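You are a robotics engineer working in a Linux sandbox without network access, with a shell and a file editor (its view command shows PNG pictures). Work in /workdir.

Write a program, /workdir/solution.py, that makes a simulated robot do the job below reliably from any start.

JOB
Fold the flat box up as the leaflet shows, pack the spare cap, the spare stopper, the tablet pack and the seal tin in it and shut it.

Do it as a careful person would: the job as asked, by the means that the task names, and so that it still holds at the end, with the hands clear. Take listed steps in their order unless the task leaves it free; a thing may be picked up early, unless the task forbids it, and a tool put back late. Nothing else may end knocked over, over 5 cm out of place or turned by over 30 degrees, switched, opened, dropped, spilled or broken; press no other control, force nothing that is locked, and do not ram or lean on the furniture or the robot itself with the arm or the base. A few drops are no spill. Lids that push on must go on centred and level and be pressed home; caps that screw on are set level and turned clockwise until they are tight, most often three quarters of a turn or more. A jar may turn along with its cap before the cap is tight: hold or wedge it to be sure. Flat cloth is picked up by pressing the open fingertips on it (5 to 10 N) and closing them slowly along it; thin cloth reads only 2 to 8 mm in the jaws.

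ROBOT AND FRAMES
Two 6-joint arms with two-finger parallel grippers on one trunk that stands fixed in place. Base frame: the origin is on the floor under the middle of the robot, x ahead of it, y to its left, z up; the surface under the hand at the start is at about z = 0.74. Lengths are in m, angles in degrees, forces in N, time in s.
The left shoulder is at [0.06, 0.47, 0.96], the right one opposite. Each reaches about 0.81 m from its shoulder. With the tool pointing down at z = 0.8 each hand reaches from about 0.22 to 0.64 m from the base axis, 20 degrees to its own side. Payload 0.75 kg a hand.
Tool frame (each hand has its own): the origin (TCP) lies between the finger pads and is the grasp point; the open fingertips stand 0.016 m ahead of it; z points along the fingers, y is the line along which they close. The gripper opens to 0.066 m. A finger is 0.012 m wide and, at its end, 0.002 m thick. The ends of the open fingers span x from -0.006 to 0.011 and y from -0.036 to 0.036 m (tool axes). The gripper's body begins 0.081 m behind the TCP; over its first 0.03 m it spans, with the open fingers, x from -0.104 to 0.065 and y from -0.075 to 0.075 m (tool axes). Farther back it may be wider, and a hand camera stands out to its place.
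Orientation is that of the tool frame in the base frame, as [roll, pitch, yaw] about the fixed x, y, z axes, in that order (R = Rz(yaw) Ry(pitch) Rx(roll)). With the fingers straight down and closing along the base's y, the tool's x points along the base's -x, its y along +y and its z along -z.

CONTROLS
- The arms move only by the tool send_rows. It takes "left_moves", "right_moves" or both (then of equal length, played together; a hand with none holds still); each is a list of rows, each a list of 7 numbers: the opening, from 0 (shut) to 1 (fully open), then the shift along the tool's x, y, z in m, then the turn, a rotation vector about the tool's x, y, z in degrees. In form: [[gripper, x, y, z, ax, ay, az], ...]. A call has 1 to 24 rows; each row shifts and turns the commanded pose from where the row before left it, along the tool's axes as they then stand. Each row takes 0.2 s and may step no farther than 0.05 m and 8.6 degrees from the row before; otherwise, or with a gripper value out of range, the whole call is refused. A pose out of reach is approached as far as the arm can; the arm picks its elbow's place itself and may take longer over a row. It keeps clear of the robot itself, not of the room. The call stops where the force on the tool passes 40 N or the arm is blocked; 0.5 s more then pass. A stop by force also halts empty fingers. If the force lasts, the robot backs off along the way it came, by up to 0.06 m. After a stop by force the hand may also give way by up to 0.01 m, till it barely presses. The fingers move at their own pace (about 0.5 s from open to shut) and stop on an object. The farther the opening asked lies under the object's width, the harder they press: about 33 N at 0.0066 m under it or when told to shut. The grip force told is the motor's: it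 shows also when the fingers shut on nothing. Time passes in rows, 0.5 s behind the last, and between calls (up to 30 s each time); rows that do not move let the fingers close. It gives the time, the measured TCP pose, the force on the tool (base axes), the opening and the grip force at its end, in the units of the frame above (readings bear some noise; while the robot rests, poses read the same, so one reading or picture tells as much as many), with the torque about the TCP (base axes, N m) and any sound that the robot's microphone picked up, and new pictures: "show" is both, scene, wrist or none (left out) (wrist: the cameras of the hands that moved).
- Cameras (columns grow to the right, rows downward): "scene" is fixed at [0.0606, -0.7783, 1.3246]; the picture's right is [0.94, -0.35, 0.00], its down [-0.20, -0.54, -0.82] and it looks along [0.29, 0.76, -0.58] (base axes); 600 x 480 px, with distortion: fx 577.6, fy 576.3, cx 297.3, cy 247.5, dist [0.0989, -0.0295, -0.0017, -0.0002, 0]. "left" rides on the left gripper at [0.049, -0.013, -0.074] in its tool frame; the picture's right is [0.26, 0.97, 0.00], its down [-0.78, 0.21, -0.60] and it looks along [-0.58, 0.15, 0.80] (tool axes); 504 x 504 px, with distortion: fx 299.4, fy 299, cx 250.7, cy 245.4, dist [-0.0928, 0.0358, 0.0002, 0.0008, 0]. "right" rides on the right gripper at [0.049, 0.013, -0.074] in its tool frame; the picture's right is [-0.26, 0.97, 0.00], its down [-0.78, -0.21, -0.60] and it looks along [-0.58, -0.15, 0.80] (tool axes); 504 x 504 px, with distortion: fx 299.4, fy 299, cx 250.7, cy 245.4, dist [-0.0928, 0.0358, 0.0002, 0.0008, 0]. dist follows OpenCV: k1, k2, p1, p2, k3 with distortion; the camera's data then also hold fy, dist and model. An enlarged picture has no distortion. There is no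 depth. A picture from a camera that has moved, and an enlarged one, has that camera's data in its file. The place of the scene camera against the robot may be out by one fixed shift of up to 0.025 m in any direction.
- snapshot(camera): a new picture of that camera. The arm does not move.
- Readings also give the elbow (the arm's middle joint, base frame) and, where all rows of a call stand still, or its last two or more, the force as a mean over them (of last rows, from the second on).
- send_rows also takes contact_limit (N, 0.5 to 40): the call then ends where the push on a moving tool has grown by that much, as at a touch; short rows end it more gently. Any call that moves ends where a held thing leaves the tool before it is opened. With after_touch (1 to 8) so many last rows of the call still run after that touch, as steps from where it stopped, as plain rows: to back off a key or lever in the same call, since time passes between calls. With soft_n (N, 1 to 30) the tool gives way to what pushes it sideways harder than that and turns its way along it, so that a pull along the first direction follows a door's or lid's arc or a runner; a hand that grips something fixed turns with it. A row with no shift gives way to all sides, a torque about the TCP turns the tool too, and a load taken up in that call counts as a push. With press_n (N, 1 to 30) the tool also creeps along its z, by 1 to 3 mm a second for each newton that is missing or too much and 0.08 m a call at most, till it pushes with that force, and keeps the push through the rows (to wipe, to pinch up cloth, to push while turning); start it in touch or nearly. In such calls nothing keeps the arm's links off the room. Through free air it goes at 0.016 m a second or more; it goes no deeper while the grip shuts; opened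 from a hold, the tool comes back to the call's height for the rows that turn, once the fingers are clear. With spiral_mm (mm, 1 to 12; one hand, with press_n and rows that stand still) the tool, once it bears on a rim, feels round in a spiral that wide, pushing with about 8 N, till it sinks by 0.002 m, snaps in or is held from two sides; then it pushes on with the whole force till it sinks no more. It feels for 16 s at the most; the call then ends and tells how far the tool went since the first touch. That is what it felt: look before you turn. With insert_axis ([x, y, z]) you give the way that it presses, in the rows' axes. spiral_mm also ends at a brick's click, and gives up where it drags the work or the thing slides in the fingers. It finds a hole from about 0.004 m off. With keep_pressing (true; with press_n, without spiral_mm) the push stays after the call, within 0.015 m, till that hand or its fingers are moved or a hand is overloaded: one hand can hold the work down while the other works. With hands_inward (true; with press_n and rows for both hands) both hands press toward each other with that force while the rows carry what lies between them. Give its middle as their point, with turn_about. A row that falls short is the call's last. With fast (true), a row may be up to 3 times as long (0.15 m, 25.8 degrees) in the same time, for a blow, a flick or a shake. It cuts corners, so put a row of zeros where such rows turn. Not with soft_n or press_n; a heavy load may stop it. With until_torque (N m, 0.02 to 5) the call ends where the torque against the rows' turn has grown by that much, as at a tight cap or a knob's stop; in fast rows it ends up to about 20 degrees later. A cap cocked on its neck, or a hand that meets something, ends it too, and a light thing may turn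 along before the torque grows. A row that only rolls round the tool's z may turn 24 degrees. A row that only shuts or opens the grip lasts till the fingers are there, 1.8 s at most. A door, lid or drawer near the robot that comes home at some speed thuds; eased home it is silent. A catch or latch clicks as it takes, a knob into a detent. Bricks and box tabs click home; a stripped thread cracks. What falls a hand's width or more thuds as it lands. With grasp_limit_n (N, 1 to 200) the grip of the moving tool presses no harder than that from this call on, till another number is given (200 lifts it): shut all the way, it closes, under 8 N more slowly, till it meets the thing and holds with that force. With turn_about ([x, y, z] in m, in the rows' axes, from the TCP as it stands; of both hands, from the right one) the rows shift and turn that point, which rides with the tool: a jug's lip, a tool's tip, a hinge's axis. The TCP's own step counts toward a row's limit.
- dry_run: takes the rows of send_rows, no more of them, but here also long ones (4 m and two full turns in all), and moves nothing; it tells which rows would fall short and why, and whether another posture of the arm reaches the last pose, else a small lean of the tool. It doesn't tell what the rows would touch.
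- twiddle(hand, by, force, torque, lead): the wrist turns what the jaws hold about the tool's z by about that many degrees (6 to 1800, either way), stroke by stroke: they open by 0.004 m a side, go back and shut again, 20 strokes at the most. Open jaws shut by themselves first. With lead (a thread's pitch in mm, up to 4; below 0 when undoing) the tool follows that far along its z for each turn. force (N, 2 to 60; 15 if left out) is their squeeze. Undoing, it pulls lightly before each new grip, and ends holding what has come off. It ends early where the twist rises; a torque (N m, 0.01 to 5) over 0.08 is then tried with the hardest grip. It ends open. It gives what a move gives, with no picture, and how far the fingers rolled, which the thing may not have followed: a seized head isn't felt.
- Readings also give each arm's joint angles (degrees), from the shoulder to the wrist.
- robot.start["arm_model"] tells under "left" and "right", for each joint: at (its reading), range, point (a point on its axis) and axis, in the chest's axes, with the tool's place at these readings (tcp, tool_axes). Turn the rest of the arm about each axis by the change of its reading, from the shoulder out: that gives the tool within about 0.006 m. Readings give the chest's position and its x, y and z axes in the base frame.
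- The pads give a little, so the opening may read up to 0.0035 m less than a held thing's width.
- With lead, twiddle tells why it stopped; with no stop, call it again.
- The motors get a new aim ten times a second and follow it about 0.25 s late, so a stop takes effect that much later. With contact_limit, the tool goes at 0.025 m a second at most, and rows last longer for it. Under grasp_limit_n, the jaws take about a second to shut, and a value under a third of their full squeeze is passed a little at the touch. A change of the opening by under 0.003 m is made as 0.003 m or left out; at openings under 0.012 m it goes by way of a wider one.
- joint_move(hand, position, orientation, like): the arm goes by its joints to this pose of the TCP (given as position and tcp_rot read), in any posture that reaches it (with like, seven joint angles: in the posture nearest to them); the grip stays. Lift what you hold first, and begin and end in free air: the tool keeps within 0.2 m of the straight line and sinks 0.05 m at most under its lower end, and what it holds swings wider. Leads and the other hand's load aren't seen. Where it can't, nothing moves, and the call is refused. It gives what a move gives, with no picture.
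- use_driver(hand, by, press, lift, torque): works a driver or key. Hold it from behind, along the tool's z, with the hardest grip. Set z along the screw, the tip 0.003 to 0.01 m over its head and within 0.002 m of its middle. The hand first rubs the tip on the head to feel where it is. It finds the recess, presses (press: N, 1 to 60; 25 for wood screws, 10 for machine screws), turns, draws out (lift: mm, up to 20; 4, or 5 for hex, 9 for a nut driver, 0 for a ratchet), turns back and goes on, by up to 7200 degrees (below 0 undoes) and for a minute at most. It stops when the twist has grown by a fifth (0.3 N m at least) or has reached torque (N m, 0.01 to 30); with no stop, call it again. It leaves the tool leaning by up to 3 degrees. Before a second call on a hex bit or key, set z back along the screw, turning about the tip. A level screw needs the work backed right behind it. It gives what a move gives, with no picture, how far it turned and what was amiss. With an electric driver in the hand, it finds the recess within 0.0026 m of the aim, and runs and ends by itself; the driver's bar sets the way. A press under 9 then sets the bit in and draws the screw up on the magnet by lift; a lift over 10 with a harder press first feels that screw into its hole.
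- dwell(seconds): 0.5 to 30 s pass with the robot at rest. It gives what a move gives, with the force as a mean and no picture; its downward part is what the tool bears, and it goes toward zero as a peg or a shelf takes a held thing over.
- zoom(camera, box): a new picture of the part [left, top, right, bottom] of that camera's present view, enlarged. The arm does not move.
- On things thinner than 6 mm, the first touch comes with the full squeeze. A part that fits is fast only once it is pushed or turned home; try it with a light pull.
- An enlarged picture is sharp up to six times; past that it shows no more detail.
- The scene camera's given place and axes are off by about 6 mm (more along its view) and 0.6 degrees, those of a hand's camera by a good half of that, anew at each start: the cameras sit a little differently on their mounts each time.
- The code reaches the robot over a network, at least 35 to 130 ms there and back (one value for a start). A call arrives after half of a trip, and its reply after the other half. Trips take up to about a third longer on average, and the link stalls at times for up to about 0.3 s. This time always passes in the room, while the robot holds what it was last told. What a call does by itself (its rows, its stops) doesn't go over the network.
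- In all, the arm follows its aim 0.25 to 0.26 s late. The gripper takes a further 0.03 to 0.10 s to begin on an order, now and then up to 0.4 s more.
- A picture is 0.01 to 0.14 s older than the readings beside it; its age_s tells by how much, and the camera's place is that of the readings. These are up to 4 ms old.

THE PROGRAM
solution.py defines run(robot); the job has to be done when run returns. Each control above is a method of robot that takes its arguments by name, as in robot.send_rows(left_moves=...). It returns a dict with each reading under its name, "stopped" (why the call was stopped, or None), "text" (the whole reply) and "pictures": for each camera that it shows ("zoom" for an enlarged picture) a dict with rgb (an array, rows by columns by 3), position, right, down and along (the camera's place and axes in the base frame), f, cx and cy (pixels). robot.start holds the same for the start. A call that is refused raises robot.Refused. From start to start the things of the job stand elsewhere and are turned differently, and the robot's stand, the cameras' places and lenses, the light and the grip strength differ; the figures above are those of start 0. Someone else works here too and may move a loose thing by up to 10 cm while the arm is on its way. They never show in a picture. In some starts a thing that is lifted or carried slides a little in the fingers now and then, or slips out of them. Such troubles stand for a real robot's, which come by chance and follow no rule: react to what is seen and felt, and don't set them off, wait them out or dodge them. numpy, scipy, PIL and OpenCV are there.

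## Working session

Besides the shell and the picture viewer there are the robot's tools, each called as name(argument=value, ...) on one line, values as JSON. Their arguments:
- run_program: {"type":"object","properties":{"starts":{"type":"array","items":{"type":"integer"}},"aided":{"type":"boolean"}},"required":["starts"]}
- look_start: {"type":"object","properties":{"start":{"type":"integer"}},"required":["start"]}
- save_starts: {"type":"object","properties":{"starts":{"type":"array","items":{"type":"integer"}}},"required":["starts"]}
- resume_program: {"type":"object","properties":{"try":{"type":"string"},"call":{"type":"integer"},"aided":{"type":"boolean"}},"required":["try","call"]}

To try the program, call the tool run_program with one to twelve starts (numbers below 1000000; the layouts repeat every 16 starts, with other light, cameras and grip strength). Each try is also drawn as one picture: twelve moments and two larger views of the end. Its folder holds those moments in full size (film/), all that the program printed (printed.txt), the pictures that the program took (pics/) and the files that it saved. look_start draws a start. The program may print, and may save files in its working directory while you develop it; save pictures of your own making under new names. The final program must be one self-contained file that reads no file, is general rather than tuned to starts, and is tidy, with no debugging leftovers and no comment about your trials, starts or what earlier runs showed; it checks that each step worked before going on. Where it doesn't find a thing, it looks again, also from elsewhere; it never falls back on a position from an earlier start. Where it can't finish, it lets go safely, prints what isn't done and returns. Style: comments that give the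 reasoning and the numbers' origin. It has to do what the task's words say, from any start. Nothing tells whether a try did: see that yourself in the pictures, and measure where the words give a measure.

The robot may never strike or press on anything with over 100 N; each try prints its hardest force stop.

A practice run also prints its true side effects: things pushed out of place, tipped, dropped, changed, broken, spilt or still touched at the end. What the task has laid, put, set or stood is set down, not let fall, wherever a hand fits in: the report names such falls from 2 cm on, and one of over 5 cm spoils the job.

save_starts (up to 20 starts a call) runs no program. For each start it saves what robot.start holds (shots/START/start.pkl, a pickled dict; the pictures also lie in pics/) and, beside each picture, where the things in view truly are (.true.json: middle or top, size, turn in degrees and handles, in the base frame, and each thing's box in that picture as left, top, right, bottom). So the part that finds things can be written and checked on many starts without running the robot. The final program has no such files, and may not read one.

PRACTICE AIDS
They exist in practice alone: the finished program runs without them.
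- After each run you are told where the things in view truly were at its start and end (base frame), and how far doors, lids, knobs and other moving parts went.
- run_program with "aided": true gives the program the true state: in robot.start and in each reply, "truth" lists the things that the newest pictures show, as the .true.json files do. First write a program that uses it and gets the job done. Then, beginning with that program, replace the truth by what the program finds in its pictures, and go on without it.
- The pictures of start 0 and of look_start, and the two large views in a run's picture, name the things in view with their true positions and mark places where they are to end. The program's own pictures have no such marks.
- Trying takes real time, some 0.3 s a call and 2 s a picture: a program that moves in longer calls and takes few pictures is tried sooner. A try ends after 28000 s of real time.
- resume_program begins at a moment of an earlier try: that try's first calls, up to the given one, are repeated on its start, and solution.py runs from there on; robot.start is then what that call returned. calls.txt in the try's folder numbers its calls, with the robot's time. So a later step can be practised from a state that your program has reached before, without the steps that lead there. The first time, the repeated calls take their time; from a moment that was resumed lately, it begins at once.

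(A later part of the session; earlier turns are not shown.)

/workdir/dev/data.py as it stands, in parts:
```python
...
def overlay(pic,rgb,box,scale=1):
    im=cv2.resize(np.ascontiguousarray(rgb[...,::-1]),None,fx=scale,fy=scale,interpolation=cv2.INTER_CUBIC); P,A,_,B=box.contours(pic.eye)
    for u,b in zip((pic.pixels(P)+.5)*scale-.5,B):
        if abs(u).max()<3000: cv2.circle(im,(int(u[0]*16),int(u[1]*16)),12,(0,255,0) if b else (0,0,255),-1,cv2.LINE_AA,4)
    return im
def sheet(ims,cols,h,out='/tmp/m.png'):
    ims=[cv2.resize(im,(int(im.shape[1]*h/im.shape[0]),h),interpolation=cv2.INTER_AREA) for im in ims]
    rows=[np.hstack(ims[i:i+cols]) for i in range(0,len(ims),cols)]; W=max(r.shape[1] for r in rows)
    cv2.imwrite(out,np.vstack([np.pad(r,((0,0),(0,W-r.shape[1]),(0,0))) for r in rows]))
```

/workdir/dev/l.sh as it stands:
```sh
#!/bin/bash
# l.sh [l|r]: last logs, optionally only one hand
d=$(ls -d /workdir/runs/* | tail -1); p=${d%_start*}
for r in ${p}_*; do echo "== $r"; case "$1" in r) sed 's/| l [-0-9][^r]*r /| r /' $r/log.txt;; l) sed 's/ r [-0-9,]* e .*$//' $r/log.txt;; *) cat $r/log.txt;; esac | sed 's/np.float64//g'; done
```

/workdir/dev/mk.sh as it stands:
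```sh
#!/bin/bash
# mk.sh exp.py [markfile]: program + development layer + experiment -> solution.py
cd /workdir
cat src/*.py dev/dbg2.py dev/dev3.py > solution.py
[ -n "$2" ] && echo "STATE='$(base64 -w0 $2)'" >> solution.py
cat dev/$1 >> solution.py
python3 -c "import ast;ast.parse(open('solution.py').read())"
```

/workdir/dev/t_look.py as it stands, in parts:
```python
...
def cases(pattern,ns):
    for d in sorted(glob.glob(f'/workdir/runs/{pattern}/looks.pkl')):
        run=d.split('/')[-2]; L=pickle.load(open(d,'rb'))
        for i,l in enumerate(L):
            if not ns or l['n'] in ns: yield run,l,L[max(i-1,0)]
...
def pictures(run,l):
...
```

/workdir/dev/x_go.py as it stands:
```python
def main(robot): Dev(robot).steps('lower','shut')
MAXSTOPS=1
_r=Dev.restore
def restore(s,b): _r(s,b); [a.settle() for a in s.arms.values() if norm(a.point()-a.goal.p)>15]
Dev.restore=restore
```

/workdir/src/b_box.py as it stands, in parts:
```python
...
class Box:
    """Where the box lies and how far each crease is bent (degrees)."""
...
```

```bash
cd /workdir; dev/l.sh
```

```text
== /workdir/runs/057_start4
== lower
600 holding | front=90 top=83 inner=98 back=43 flap=67 sideN=89 frontEN=90 backEN=86 wingN=98 sideF=88 frontEF=90 backEF=86 wingF=101 | d 1,-2 -0 | l -45,70,32 e -2,-1,-1 F -0,-1,6 w8
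603 up | back=91 lid=9 | d 1,-2 -0 | l -45,70,32 e -2,-1,-1 F -0,-0,6 w8
604 44 | lid=43 | d 1,-2 -0 | l -45,70,32 e -2,-1,-1 F -0,-0,6 w8 r 5,9,134 e 5,-2,2 F -9,-10,2 w64
605 46 | backEN=90 backEF=90 | d 1,-2 -0 | l -45,70,32 e -2,-1,-1 F 1,0,7 w8 r 3,-36,88 e 3,2,6 F 4,3,2 w65
608 left off |  | d 1,-2 -0 | l -42,198,94 e 1,-2,1 F 3,-7,-5 w19 r 3,-37,86 e 3,1,5 F 4,2,2 w65
609 58 | lid=55 | d 1,-2 -0 | l -43,200,95 e -0,-1,2 F 4,-2,-4 w19 r 3,-30,77 e 3,1,4 F -8,-8,3 w65
612 LOOK [404.8  41.8] 0.4 back=91 lid=54 backEN=86(90) backEF=87(90)
613 64 | lid=56 | d 2,8 -0 | r 5,-20,76 e 5,-0,3 F -7,-9,3 w65
MARK lower 613
== shut
615 near | flap=82 | d 2,9 -0 | l -1,71,99 e -1,2,-2 F -7,5,5 w0 r 5,-19,76 e 5,0,3 F -4,-6,2 w65
616 (63, 81, 1, array([ 0.8,  2.1, -0.8])) | lid=59 flap=100 | d 1,7 -0 | l -1,62,92 e -1,-1,1 F -5,6,4 w0 r 2,-19,75 e 2,1,1 F 10,7,-2 w64
617 (63, 81, 1, array([ 0.6,  2. , -0.7])) |  | d 1,7 -0 | l -1,62,92 e -1,-2,1 F -3,6,4 w0 r 2,-19,75 e 2,1,1 F 10,8,-3 w64
618 (63, 81, 1, array([1.5, 1.5, 0.3])) |  | d 1,7 -0 | l -2,62,91 e -2,-3,1 F -5,4,3 w0 r 2,-19,75 e 2,1,2 F 9,7,-2 w64
619 (63, 81, 1, array([1.2, 0.5, 0.1])) | flap=98 | d 1,7 -0 | l -1,63,91 e -3,-3,1 F -7,6,4 w0 r 2,-19,75 e 2,1,2 F 9,6,-2 w64
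620 (63, 88, 4, array([ 1.5,  3.8, -1.5])) | lid=61 flap=103 | d 1,7 -0 | l -2,60,91 e -4,-4,2 F -4,7,3 w0 r 0,-16,76 e 0,4,2 F 7,4,-2 w64
621 (63, 88, 4, array([ 1.3,  4.2, -1. ])) |  | d 1,7 -0 | l -1,60,90 e -5,-7,3 F -4,5,4 w0 r -0,-16,76 e -0,4,2 F 7,3,-2 w64
622 (63, 88, 5, array([ 1.7,  3.5, -0.4])) | flap=102 | d 1,7 -0 | l -2,62,90 e -7,-9,3 F -2,2,4 w0 r -1,-15,76 e -1,5,2 F 9,5,-2 w64
623 (63, 88, 5, array([ 1.3,  2.5, -0.2])) | flap=98 | d 1,7 -0 | l -1,63,90 e -7,-10,3 F -0,1,2 w0 r -1,-15,76 e -1,5,2 F 8,5,-2 w64
624 (65, 102, 8, array([0.5, 2.2, 0.2])) | flap=105 | d 1,7 -0 | l -1,62,82 e -8,-9,3 F -6,7,4 w0 r -3,-11,77 e -3,8,5 F -8,-11,3 w65
625 (65, 102, 8, array([0.4, 2.4, 0.3])) |  | d 1,7 -0 | l -0,62,82 e -8,-10,2 F 2,2,1 w0 r -3,-11,77 e -3,8,5 F -7,-10,4 w65
626 (65, 102, 8, array([1.2, 2.1, 1. ])) |  | d 1,7 -0 | l -1,63,82 e -9,-12,2 F 3,-1,-2 w0 r -3,-11,77 e -3,8,5 F -8,-10,2 w65
627 (65, 102, 8, array([0.5, 1. , 0.4])) | flap=103 | d 1,7 -0 | l -1,64,82 e -9,-12,2 F 4,-3,-6 w0 r -3,-11,77 e -3,8,5 F -6,-10,3 w65
628 (70, 105, 8, array([-0.5,  0.1, -1.9])) | lid=64 | d 1,7 -0 | l 0,67,73 e -8,-11,4 F -0,2,3 w0 r -3,-8,73 e -3,8,6 F -7,-12,3 w65
629 (75, 104, 9, array([ 0.4,  1.1, -0.1])) | lid=67 flap=100 | d 1,8 -0 | l -0,69,59 e -9,-11,3 F 1,2,2 w0 r -2,-4,71 e -2,9,9 F -8,-12,3 w65
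630 (79, 101, 10, array([1. , 1.6, 0.2])) | lid=71 | d 1,9 -0 | l -1,72,49 e -10,-11,3 F -1,2,3 w0 r -3,-2,67 e -3,10,9 F -7,-12,3 w65
631 in | back=87 lid=75 flap=76 | d 1,9 -0 | l -1,82,52 e -1,0,-2 F 7,-3,-9 w0 r -2,-4,65 e -2,8,9 F -9,-9,5 w65
633 off | back=75 lid=54 flap=54 backEF=88 | d 2,10 -0 | l -0,111,94 e -0,-1,0 F 7,-2,-6 w0 r 2,-25,107 e 2,2,-0 F 10,10,-4 w65
636 LOOK [406.9  53.4] 0.5 back=58(51) lid=31(42) flap=69(54) backEN=86(89)
640 pressed | back=51 lid=42 backEF=86 | d -1,-0 -0 | l -2,61,48 e -2,0,2 F 2,-2,18 w14
645 LOOK [406.2  43.6] 0.4 back=67(51) lid=27(42) flap=69(54) backEN=86(89) POSE OFF [ 0.1 -9.2] 0.1
645 end |  | d -0,9 -0 | 
MARK shut 645
```

```bash
cd /workdir/dev; python3 - <<'E'
from t_look import *
ims=[]
for run,l,_ in list(cases('057_start4',[612,636]))+list(cases('056_start4',[596]))+list(cases('055_start4',[499])):
    for p in pictures(run,l): ims.append(overlay(p,p.rgb,Box(*l['true'])))
sheet(ims,4,400)
E
```

```text
(no output)
```

View /tmp/m.png

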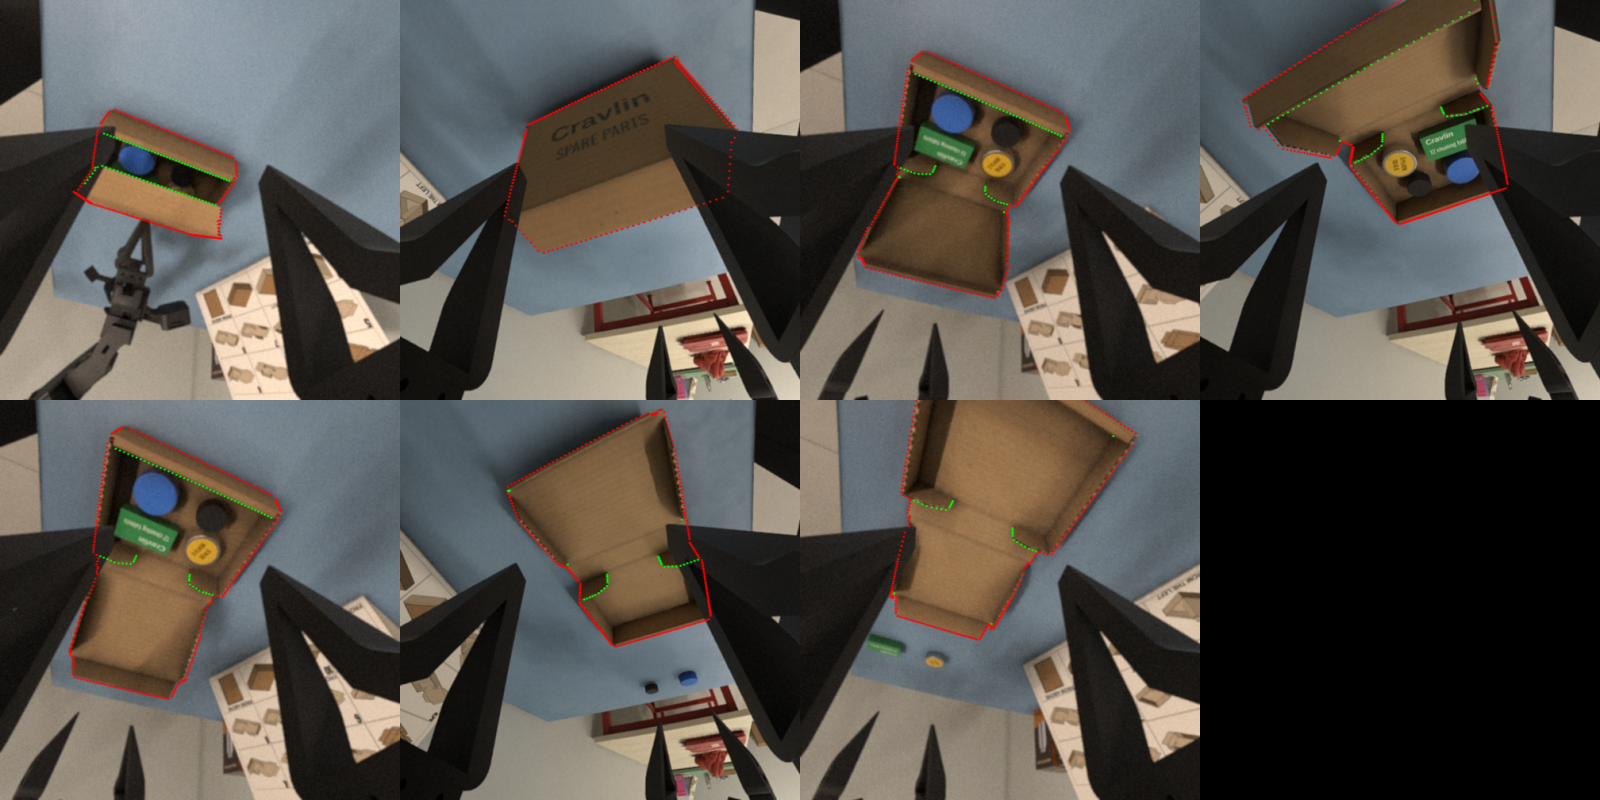

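```bash
cd /workdir; wc -l src/* dev/*.py; cat dev/go.sh
```

```text
   237 src/a_core.py
   167 src/b_box.py
   169 src/c_move.py
   316 src/d_see.py
   267 src/e_work.py
   340 src/f_fold.py
   123 src/f_shut.py
    90 src/g_job.py
    47 dev/box.py
    55 dev/check.py
   287 dev/core.py
   287 dev/core_v1.py
    22 dev/data.py
    30 dev/dbg.py
    46 dev/dbg2.py
    50 dev/dev3.py
    39 dev/errfit.py
    42 dev/errfit2.py
    24 dev/errfit3.py
     6 dev/exp.py
    64 dev/exphead.py
    11 dev/fake.py
    16 dev/fake2.py
    70 dev/flat.py
   436 dev/fold.py
   436 dev/fold_v1.py
    20 dev/geo0.py
    21 dev/ident.py
    22 dev/ident2.py
    21 dev/ident3.py
    15 dev/kin.py
    97 dev/lib0.py
    10 dev/mont.py
    18 dev/overview.py
    16 dev/plan_view.py
     7 dev/planv.py
    19 dev/plot.py
    14 dev/rect.py
    28 dev/stiff.py
     8 dev/t1.py
    16 dev/t_bias.py
    20 dev/t_bias2.py
    27 dev/t_bias3.py
    17 dev/t_cal.py
    23 dev/t_col.py
    20 dev/t_item.py
    14 dev/t_keys.py
    35 dev/t_look.py
    16 dev/t_map.py
    10 dev/t_over.py
    18 dev/t_stop.py
    12 dev/t_tip.py
    15 dev/trace.py
     1 dev/x_a.py
    22 dev/x_cal.py
     5 dev/x_go.py
  4264 total
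#!/bin/bash
# go.sh first last [run mark]
cd /workdir; echo "def main(robot): Dev(robot).steps('$1','$2')" > dev/x_go.py; [ -n "$EXTRA" ] && echo "$EXTRA" >> dev/x_go.py
if [ -n "$3" ]; then dev/mk.sh x_go.py runs/$3/mark_$4.pkl; grep "MARK $4" runs/$3/log.txt; else dev/mk.sh x_go.py; fi
```

```bash
cd /workdir; cat src/a_core.py src/b_box.py
```

```text
from itertools import product

import cv2
import numpy as np
from scipy.ndimage import gaussian_filter1d, map_coordinates, minimum_filter1d
from scipy.optimize import least_squares
from scipy.spatial.transform import Rotation

# --------------------------------------------------------------------------------------------------
# Small geometry.  Lengths are in mm throughout, except in the robot's own calls.
# --------------------------------------------------------------------------------------------------
HANDS = ("left", "right")
TABLE = 740.0
UP = np.array([0.0, 0.0, 1.0])
LEVEL = np.array([1.0, 1.0, 0.0])
DOWN = np.diag([-1.0, 1.0, -1.0])
rad, deg, norm = np.radians, np.degrees, np.linalg.norm


def vec(*a):
    return np.array(a, float)


def unit(v):
    return v / (norm(v, axis=-1, keepdims=True) + 1e-12)


def bearing(degrees):
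    return vec(np.cos(rad(degrees)), np.sin(rad(degrees)), 0)


def rot_y(a):
    c, s = np.cos(a), np.sin(a)
    return np.array([[c, 0, s], [0, 1, 0], [-s, 0, c]])


def rot_z(a):
    c, s = np.cos(a), np.sin(a)
    return np.array([[c, -s, 0], [s, c, 0], [0, 0, 1]])


def expm(w):
    return cv2.Rodrigues(np.array(w, float))[0]


def logm(R):
    return Rotation.from_matrix(R).as_rotvec()


def tool(z, y):
    """Tool axes with the fingers along z that close as nearly along y as they can."""
    z = unit(z)
    y = unit(y - z * (z @ y))
    return np.column_stack([np.cross(y, z), y, z])


def flipped(R):
    """The same grip with the hand rolled half a turn."""
    return R * vec(-1, -1, 1)


def other(hand):
    return HANDS[hand == "left"]


class Trouble(Exception):
    """A step could not be done."""


# --------------------------------------------------------------------------------------------------
# The arms
# --------------------------------------------------------------------------------------------------
# Links as robot.start["arm_model"] gives them with all joints at zero.
TURNS = (rot_z, rot_y, rot_y, rot_z, rot_y, rot_z)
LINKS = np.array([[0, 0, 0], [59.55, 0, 300], [0, 0, 200], [0, 0, 100], [0, 0, 104.7], [0, 0, 95]])
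UPPER, CRANK = np.hypot(59.55, 300), np.arctan2(59.55, 300)
FORE, HAND = 300.0, 199.7
# The joints' ranges less a margin for the lag; the elbow is straight at 11 degrees.
Q_LOW, Q_HIGH = rad([-170, -100, 22, -171, -101, -171]), rad([170, 66, 172, 171, 122, 171])
# The joints act as springs (N m / rad) with dry friction, which shows as a play between command and reading.
GAIN = vec(70, 265, 250, 55, 70, 15)
PLAY = rad([0.05, 0.78, 0.35, 0.1, 0.15, 0.15])
SAG = rad(0.12)                 # per N m of own weight at the shoulder and the elbow
TIP = 16.0                      # fingertips ahead of the TCP
MIDDLE = vec(2.8, 0, 0)         # the fingertips' middle lies this far beside the tool's z; all poses count from it
SPAN = 66.0                     # widest opening
# Balls (x, y, z, radius; tool axes) round one finger, counted from its pad, and round the rail, cameras and wrist.
FINGER = np.array([(3, 1, 11, 6), (2, 4, 0, 10), (-8, 8, -16, 12), (8, 8, -16, 12), (-13, 13, -36, 16),
                   (13, 13, -36, 16), (0, 17, -62, 22)], float)
BODY = np.array([(0, y, -90, 22) for y in (-60, -30, 0, 30, 60)] + [(44, 0, -90, 27), (-92, 0, -120, 27), (-60, 0, -130, 26)]
                + [(0, 0, z, 36) for z in (-125, -165, -205)], float)


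def chain(q):
    """Pose of the TCP from the shoulder, and the joints' places and axes."""
    R, p, places, axes = np.eye(3), np.zeros(3), [], []
    for turn, link, a in zip(TURNS, LINKS, q):
        places.append(p)
        axes.append(R[:, 2 if turn is rot_z else 1])
        R = R @ turn(a)
        p = p + R @ link
    return p, R, np.array(places), np.array(axes)


def unchain(p, R, near):
    """Joint angles for a TCP pose from the shoulder, with the wrist's posture nearest to `near`."""
    w = p - HAND * R[:, 2]
    bend = np.arccos(np.clip((w @ w - UPPER ** 2 - FORE ** 2) / (2 * UPPER * FORE), -1, 1))
    waist = np.arctan2(w[1], w[0])
    lift = np.arctan2(np.hypot(w[0], w[1]), w[2]) - np.arctan2(FORE * np.sin(bend), UPPER + FORE * np.cos(bend))
    W = (rot_z(waist) @ rot_y(lift + bend)).T @ R
    both = [vec(waist, lift - CRANK, bend + CRANK, np.arctan2(s * W[1, 2], s * W[0, 2]),
                s * np.arccos(np.clip(W[2, 2], -1, 1)), np.arctan2(s * W[2, 1], -s * W[2, 0])) for s in (1, -1)]
    return min(both, key=lambda q: np.abs(q - near)[3:5].sum())


def within(q, margin=0):
    return bool((q > Q_LOW + rad(margin)).all() and (q < Q_HIGH - rad(margin)).all())


def sag(q):
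    """How far the arm's own weight (about 0.8, 0.7 and 0.9 kg a link) pulls the joints down."""
    p, R, places, _ = chain(q)
    reach = np.hypot(*np.array([0.68 * places[2], places[3], p - 125 * R[:, 2], places[2]])[:, :2].T) / 1000
    mass = vec(0.8, 0.7, 0.9)
    return SAG * 9.81 * vec(0, mass @ reach[:3], mass[1:] @ (reach[1:3] - reach[3]), 0, 0, 0)


class Pose:
    """Where a hand is to be: the point `at` of the tool at p, its axes R, the opening g and a push in N.

    `lead` adds the joints' play to the command; in contact that would turn into force, so there it is off.
    """

    def __init__(self, p, R, g, at=(0, 0, TIP), push=(0, 0, 0), lead=True):
        self.p, self.R, self.g, self.lead = np.array(p, float), R, float(g), lead
        self.at, self.push = np.array(at, float), np.array(push, float)

    @property
    def tcp(self):
        return self.p - self.R @ self.at

    def but(self, shift=(0, 0, 0), **changes):
        new = Pose(**{**vars(self), **changes})
        new.p = new.p + shift
        return new

    def slack(self, shift=(0, 0, 0), **changes):
        return self.but(shift, push=(0, 0, 0), lead=True, **changes)

    def toward(self, other, t):
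        return Pose(self.p + t * (other.p - self.p), self.R @ expm(t * logm(self.R.T @ other.R)),
                    self.g + t * (other.g - self.g), other.at, self.push + t * (other.push - self.push), other.lead)


class Arm:
    """One arm: what its motors read, what it was told, and where its hand truly is."""

    def __init__(self, name, start):
        self.name = name
        self.side = 1 if name == "left" else -1
        self.shoulder = vec(60, 470 * self.side, 0) + 1000 * np.array(start["chest position"])
        # Errors that the pictures reveal: 6 joint zeros, the base's shift and tilt, the camera's shift and turn.
        self.errors = np.zeros(17)
        self.read(start)
        p, R = self.true()
        shot = start["pictures"][name]
        self.mount = (R.T @ (1000 * np.array(shot["position"]) - p),
                      R.T @ np.column_stack([shot[k] for k in ("right", "down", "along")]))
        self.goal = Pose(p, R, SPAN)
        self.settle()
        # The first command points straight down.
        self.told = (self.told[0], DOWN.copy())

    def settle(self):
        """Takes the command to be where the arm now rests."""
        self.told = chain(self.q - sag(self.q))[:2]
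        self.aim, self.heading, self.bias, self.trim = self.q.copy(), np.zeros(6), np.zeros(6), np.zeros(3)
        self.goal = Pose(*self.true(), self.goal.g, at=(0, 0, 0))

    def read(self, reading):
        rough = rad(np.delete(reading[self.name + "_joint angles"], 2)) * vec(-self.side, 1, 1, -self.side, 1, -self.side)
        # The pose is read more finely than the joints, so the angles come from it.
        R = Rotation.from_euler("xyz", reading[self.name + "_tcp_rot"], degrees=True).as_matrix()
        q = unchain(1000 * np.array(reading[self.name + "_position"]) - self.shoulder, R, rough)
        self.q = q if np.abs(q - rough).max() < rad(0.6) else rough
        self.width = 1000 * reading[self.name + "_width"]
        self.force = np.array(reading[self.name + "_contact_force"])

    def true(self, q=None, errors=None):
        """The TCP's true pose for these motor angles."""
        e = self.errors if errors is None else errors
        p, R = chain((self.q if q is None else q) + e[:6])[:2]
        B = expm([e[9], e[10], 0])
        return self.shoulder + e[6:9] + B @ (p + R @ MIDDLE), B @ R

    def camera(self, q=None, errors=None):
        """The hand camera's true place and its axes (right, down, along)."""
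        e = self.errors if errors is None else errors
        p, R = self.true(q, e)
        return p + R @ (self.mount[0] + e[11:14]), R @ expm(e[14:]) @ self.mount[1]

    def point(self, at=None):
        p, R = self.true()
        return p + R @ (self.goal.at if at is None else np.array(at, float))

    def balls(self, q, g):
        """Middles and radii of balls that cover the hand and the forearm."""
        p, R = self.true(q)
        finger = FINGER + vec(0, g / 2, 0, 0)
        hand = np.vstack([finger, finger * vec(1, -1, 1, 1), BODY])
        places = chain(q)[2] + self.shoulder
        return np.vstack([p + (hand[:, :3] - MIDDLE) @ R.T, np.linspace(places[2], places[4], 8)]), np.r_[hand[:, 3], [34] * 8]

    def solve(self, pose, near=vec(0, 0, 0, 0, 1, 0)):
        """Motor angles for a true pose; unless told otherwise, with the forearm rolled as little as can be."""
        e = self.errors
        B = expm([e[9], e[10], 0])
        return unchain(B.T @ (pose.tcp - pose.R @ MIDDLE - self.shoulder - e[6:9]), B.T @ pose.R, near + e[:6]) - e[:6]

    def reaches(self, pose, margin=0):
        return within(self.solve(pose), margin)

    def step(self, q, pose):
        """The step that brings the motors to q: the command leads by the play, the sag and the wanted push."""
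        self.heading = np.clip(self.heading + (q - self.aim) / rad(0.15), -1, 1)
        self.aim, self.goal = q, pose
        p, R, places, axes = chain(q)
        lever = np.cross(axes, p + R @ pose.at - places) / 1000
        p0, R0 = self.told
        self.told = p, R = chain(q + self.bias + PLAY * self.heading * pose.lead - sag(q) + lever @ pose.push / GAIN)[:2]
        return p - p0, R0, logm(R0.T @ R)

    def learn(self):
        """In free air, what is left between aim and reading is the command's own offset."""
        if abs(self.aim[4]) > rad(20):
            self.bias += 0.6 * np.clip(self.aim - self.q, -rad(1.5), rad(1.5)) * (np.abs(self.heading) > 0.9)


# --------------------------------------------------------------------------------------------------
# The box.  Its frame: origin on the table under the middle of the base, u along the front wall
# (away from the robot), v toward the front wall, z up.  Points of a panel are named by their
# place in the flat blank.  All sizes are measured in enlarged pictures of the blank.
# --------------------------------------------------------------------------------------------------
CARD = 3.0
NEAR, FAR = -1, 1


def mirrored(*half):
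    return list(half) + [(-u, v) for u, v in half[::-1]]


# Each panel: its parent, the direction that leads away from its crease, the crease's distance from the middle.
CREASES = {"front": ("base", (0, 1), 74.2), "top": ("front", (0, 1), 117.2), "inner": ("top", (0, 1), 124.0),
           "back": ("base", (0, -1), 74.1), "lid": ("back", (0, -1), 117.0), "flap": ("lid", (0, -1), 254.9)}
# Outlines, clockwise from above.
OUTLINES = {"base": mirrored((91.5, 74.2), (91.5, -74.1)),
            "front": mirrored((92.5, 117.2), (92.5, 79), (91, 74.2)),
            "top": mirrored((88.6, 124), (88.6, 117.2)),
            "inner": mirrored((33, 165.4), (34, 168.5), (65.5, 168.5), (66.5, 165.4), (86.3, 165.4), (88.7, 124)),
            "back": mirrored((91.5, -74.1), (91.5, -117)),
            "lid": mirrored((88, -117), (88, -255.5)),
            "flap": mirrored((82.8, -255.5), (70.6, -290.2))}
for _s in (NEAR, FAR):
    for _name, _crease, _outline in (
            ("side", ("base", (_s, 0), 91.5), [(91.5, 71), (134.6, 71), (134.6, -71), (91.5, -71)]),
            ("front ear", (("side", _s), (0, 1), 70.8), [(94, 127.1), (122.6, 127.1), (132.8, 107), (132.8, 70.8), (94, 70.8)]),
            ("back ear", (("side", _s), (0, -1), 70.8),
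             [(94, -70.8), (132.8, -70.8), (132.8, -101.3), (122.5, -121.3), (94, -121.3)]),
            ("wing", ("lid", (_s, 0), 86.9), [(86.9, -123), (92.2, -124), (99.5, -127.9), (106.8, -135.4), (113.4, -145.5),
                                              (122.2, -161.2), (122.2, -235.2), (86.9, -249.2)])):
        CREASES[_name, _s] = _crease
        OUTLINES[_name, _s] = [(_s * u, v) for u, v in _outline[::_s]]
OUTLINES = {panel: np.array(outline, float) for panel, outline in OUTLINES.items()}
PANELS = list(OUTLINES)
HINGES = list(CREASES)
FRONT = ("front", "top", "inner")
TRAY = list(product(("side", "front ear", "back ear"), (NEAR, FAR)))
# With the tabs in their slots the front wall stands so, and holds the sides upright by their ears.
LATCHED = {"front": 89.3, "top": 83, "inner": 96, **dict.fromkeys(TRAY[:4], 89)}


def hangs_on(panel, crease):
    return panel == crease or panel != "base" and hangs_on(CREASES[panel][0], crease)


def faces(outline):
    """The half spaces (normals, distances) whose common part is a panel's convex hull."""
    hull = cv2.convexHull(outline.astype(np.float32), clockwise=True)[:, 0].astype(float)
    sides = unit(np.cross(UP, np.c_[np.roll(hull, -1, 0) - hull, 0 * hull[:, 0]]))
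    return np.vstack([sides, UP, -UP]), np.r_[(sides[:, :2] * hull).sum(1), CARD, 0]


def rim(outline, step=4.0):
    """Points along a panel's outline and their outward normals; corners are left out, as pictures round them."""
    points, normals = [], []
    for a, b in zip(outline, np.roll(outline, -1, 0)):
        length = norm(b - a)
        for t in np.linspace(3, length - 3, int((length - 3) / step)):
            points.append([*(a + (b - a) * t / length), 0])
            normals.append(unit(np.cross(UP, [*(b - a), 0])))
    return np.array(points), np.array(normals)


FACES = {panel: faces(outline) for panel, outline in OUTLINES.items()}
RIMS = {panel: rim(outline) for panel, outline in OUTLINES.items()}
MOVES_WITH = np.array([[hangs_on(panel, crease) for crease in HINGES] for panel in PANELS])


class Box:
    """Where the box lies and how far each crease is bent (degrees)."""

    def __init__(self, centre, yaw, angles=()):
        self.centre, self.yaw = vec(centre[0], centre[1], TABLE), float(yaw)
        self.angles = {**dict.fromkeys(CREASES, 0.0), **dict(angles)}
        self.frames = {"base": (rot_z(rad(self.yaw)), self.centre)}

    @property
    def latched(self):
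        return self.angles["front"] > 80 and self.angles["top"] + self.angles["inner"] > 155

    def bent(self, angles):
        return Box(self.centre, self.yaw, {**self.angles, **dict(angles)})

    def changed(self, d):
        """The box after a change of x, y, yaw and the creases' angles."""
        return Box(self.centre[:2] + d[:2], self.yaw + d[2], {**self.angles, **{k: self.angles[k] + a for k, a in zip(HINGES, d[3:])}})

    def frame(self, panel="base"):
        """(R, t) that takes the flat blank's points of this panel to the robot's base frame."""
        if panel not in self.frames:
            parent, out, distance = CREASES[panel]
            R, t = self.frame(parent)
            hinge = vec(out[0] * distance, out[1] * distance, CARD / 2)
            turn = expm(rad(self.angles[panel]) * vec(out[1], -out[0], 0))
            self.frames[panel] = R @ turn, t + R @ (hinge - turn @ hinge)
        return self.frames[panel]

    def at(self, u, v, z=0.0, panel="base"):
        R, t = self.frame(panel)
        return t + R @ vec(u, v, z)

    def way(self, u, v, z=0.0, panel="base"):
        return self.frame(panel)[0] @ vec(u, v, z)

    def local(self, points, panel="base"):
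        R, t = self.frame(panel)
        return (points - t) @ R

    def corners(self, panel):
        R, t = self.frame(panel)
        flat = t + OUTLINES[panel] @ R[:, :2].T
        return np.vstack([flat, flat + CARD * R[:, 2]])

    def distance(self, points):
        """From each point to the nearest panel, taken as a rectangle."""
        gaps = []
        for panel, outline in OUTLINES.items():
            p = self.local(points, panel)
            gaps.append(norm(p - np.clip(p, np.r_[outline.min(0), 0], np.r_[outline.max(0), CARD]), axis=1))
        return np.min(gaps, axis=0)

    def hit(self, eye, points):
        """Where the rays from the eye through the points first meet the box, as a share of the way to the point."""
        first = np.full(len(points), np.inf)
        for panel, (normals, distances) in FACES.items():
            start = self.local(eye, panel)
            rate = (self.local(points, panel) - start) @ normals.T + 1e-9
            t = (distances - normals @ start) / rate
            enter, leave = np.where(rate < 0, t, 0).max(1), np.where(rate > 0, t, np.inf).min(1)
            first = np.where(enter < leave, np.minimum(first, enter), first)
        return first

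    def contours(self, eye):
        """Points of the edges that show from the eye: place, outward direction across the ray, panel, and whether
        card (rather than the table) lies behind."""
        parts = []
        for i, panel in enumerate(PANELS):
            (R, t), (flat, out) = self.frame(panel), RIMS[panel]
            view = self.local(eye, panel) - flat - CARD / 2 * UP
            # The outline runs between a face that shows and one that does not; but a cut face that is not turned to
            # the light is so dark that the edge seems to lie where the broad face ends.
            shown = np.sign(view[:, 2:]) * UP
            face = np.where(((out * view).sum(1) > 0)[:, None], -shown, shown)
            seeming = np.where((out @ R[2] > 0.5)[:, None], face, 0.8 * shown + 0.2 * face)
            across = unit(np.cross(np.cross(out, UP), view))
            across *= np.sign((across * (out + face)).sum(1))[:, None]
            parts.append((t + (flat + CARD / 2 * (UP + face)) @ R.T, CARD / 2 * (seeming - face) @ R.T, across @ R.T,
                          np.full(len(flat), i)))
        points, shift, across, panels = map(np.concatenate, zip(*parts))
        reach = norm(points - eye, axis=1)
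        behind = np.array([(self.hit(eye, points + d * across) - 1) * reach for d in (0.5, 2, 4)])
        bare, backed = np.isinf(behind).all(0), np.isfinite(behind).all(0) & (behind > 8).all(0)
        keep = bare | backed
        return (points + shift)[keep], across[keep], panels[keep], backed[keep]

    def leverage(self, points, across, panels):
        """How far each point moves along `across` for a unit of each change that `changed` takes."""
        columns = [across[:, 0], across[:, 1], rad(np.cross(points - self.centre, across)[:, 2])]
        for k, crease in enumerate(HINGES):
            parent, (u, v), distance = CREASES[crease]
            arm = points - self.at(u * distance, v * distance, CARD / 2, parent)
            columns.append(rad(np.cross(arm, across) @ self.way(v, -u, 0, parent)) * MOVES_WITH[panels, k])
        return np.column_stack(columns)
```

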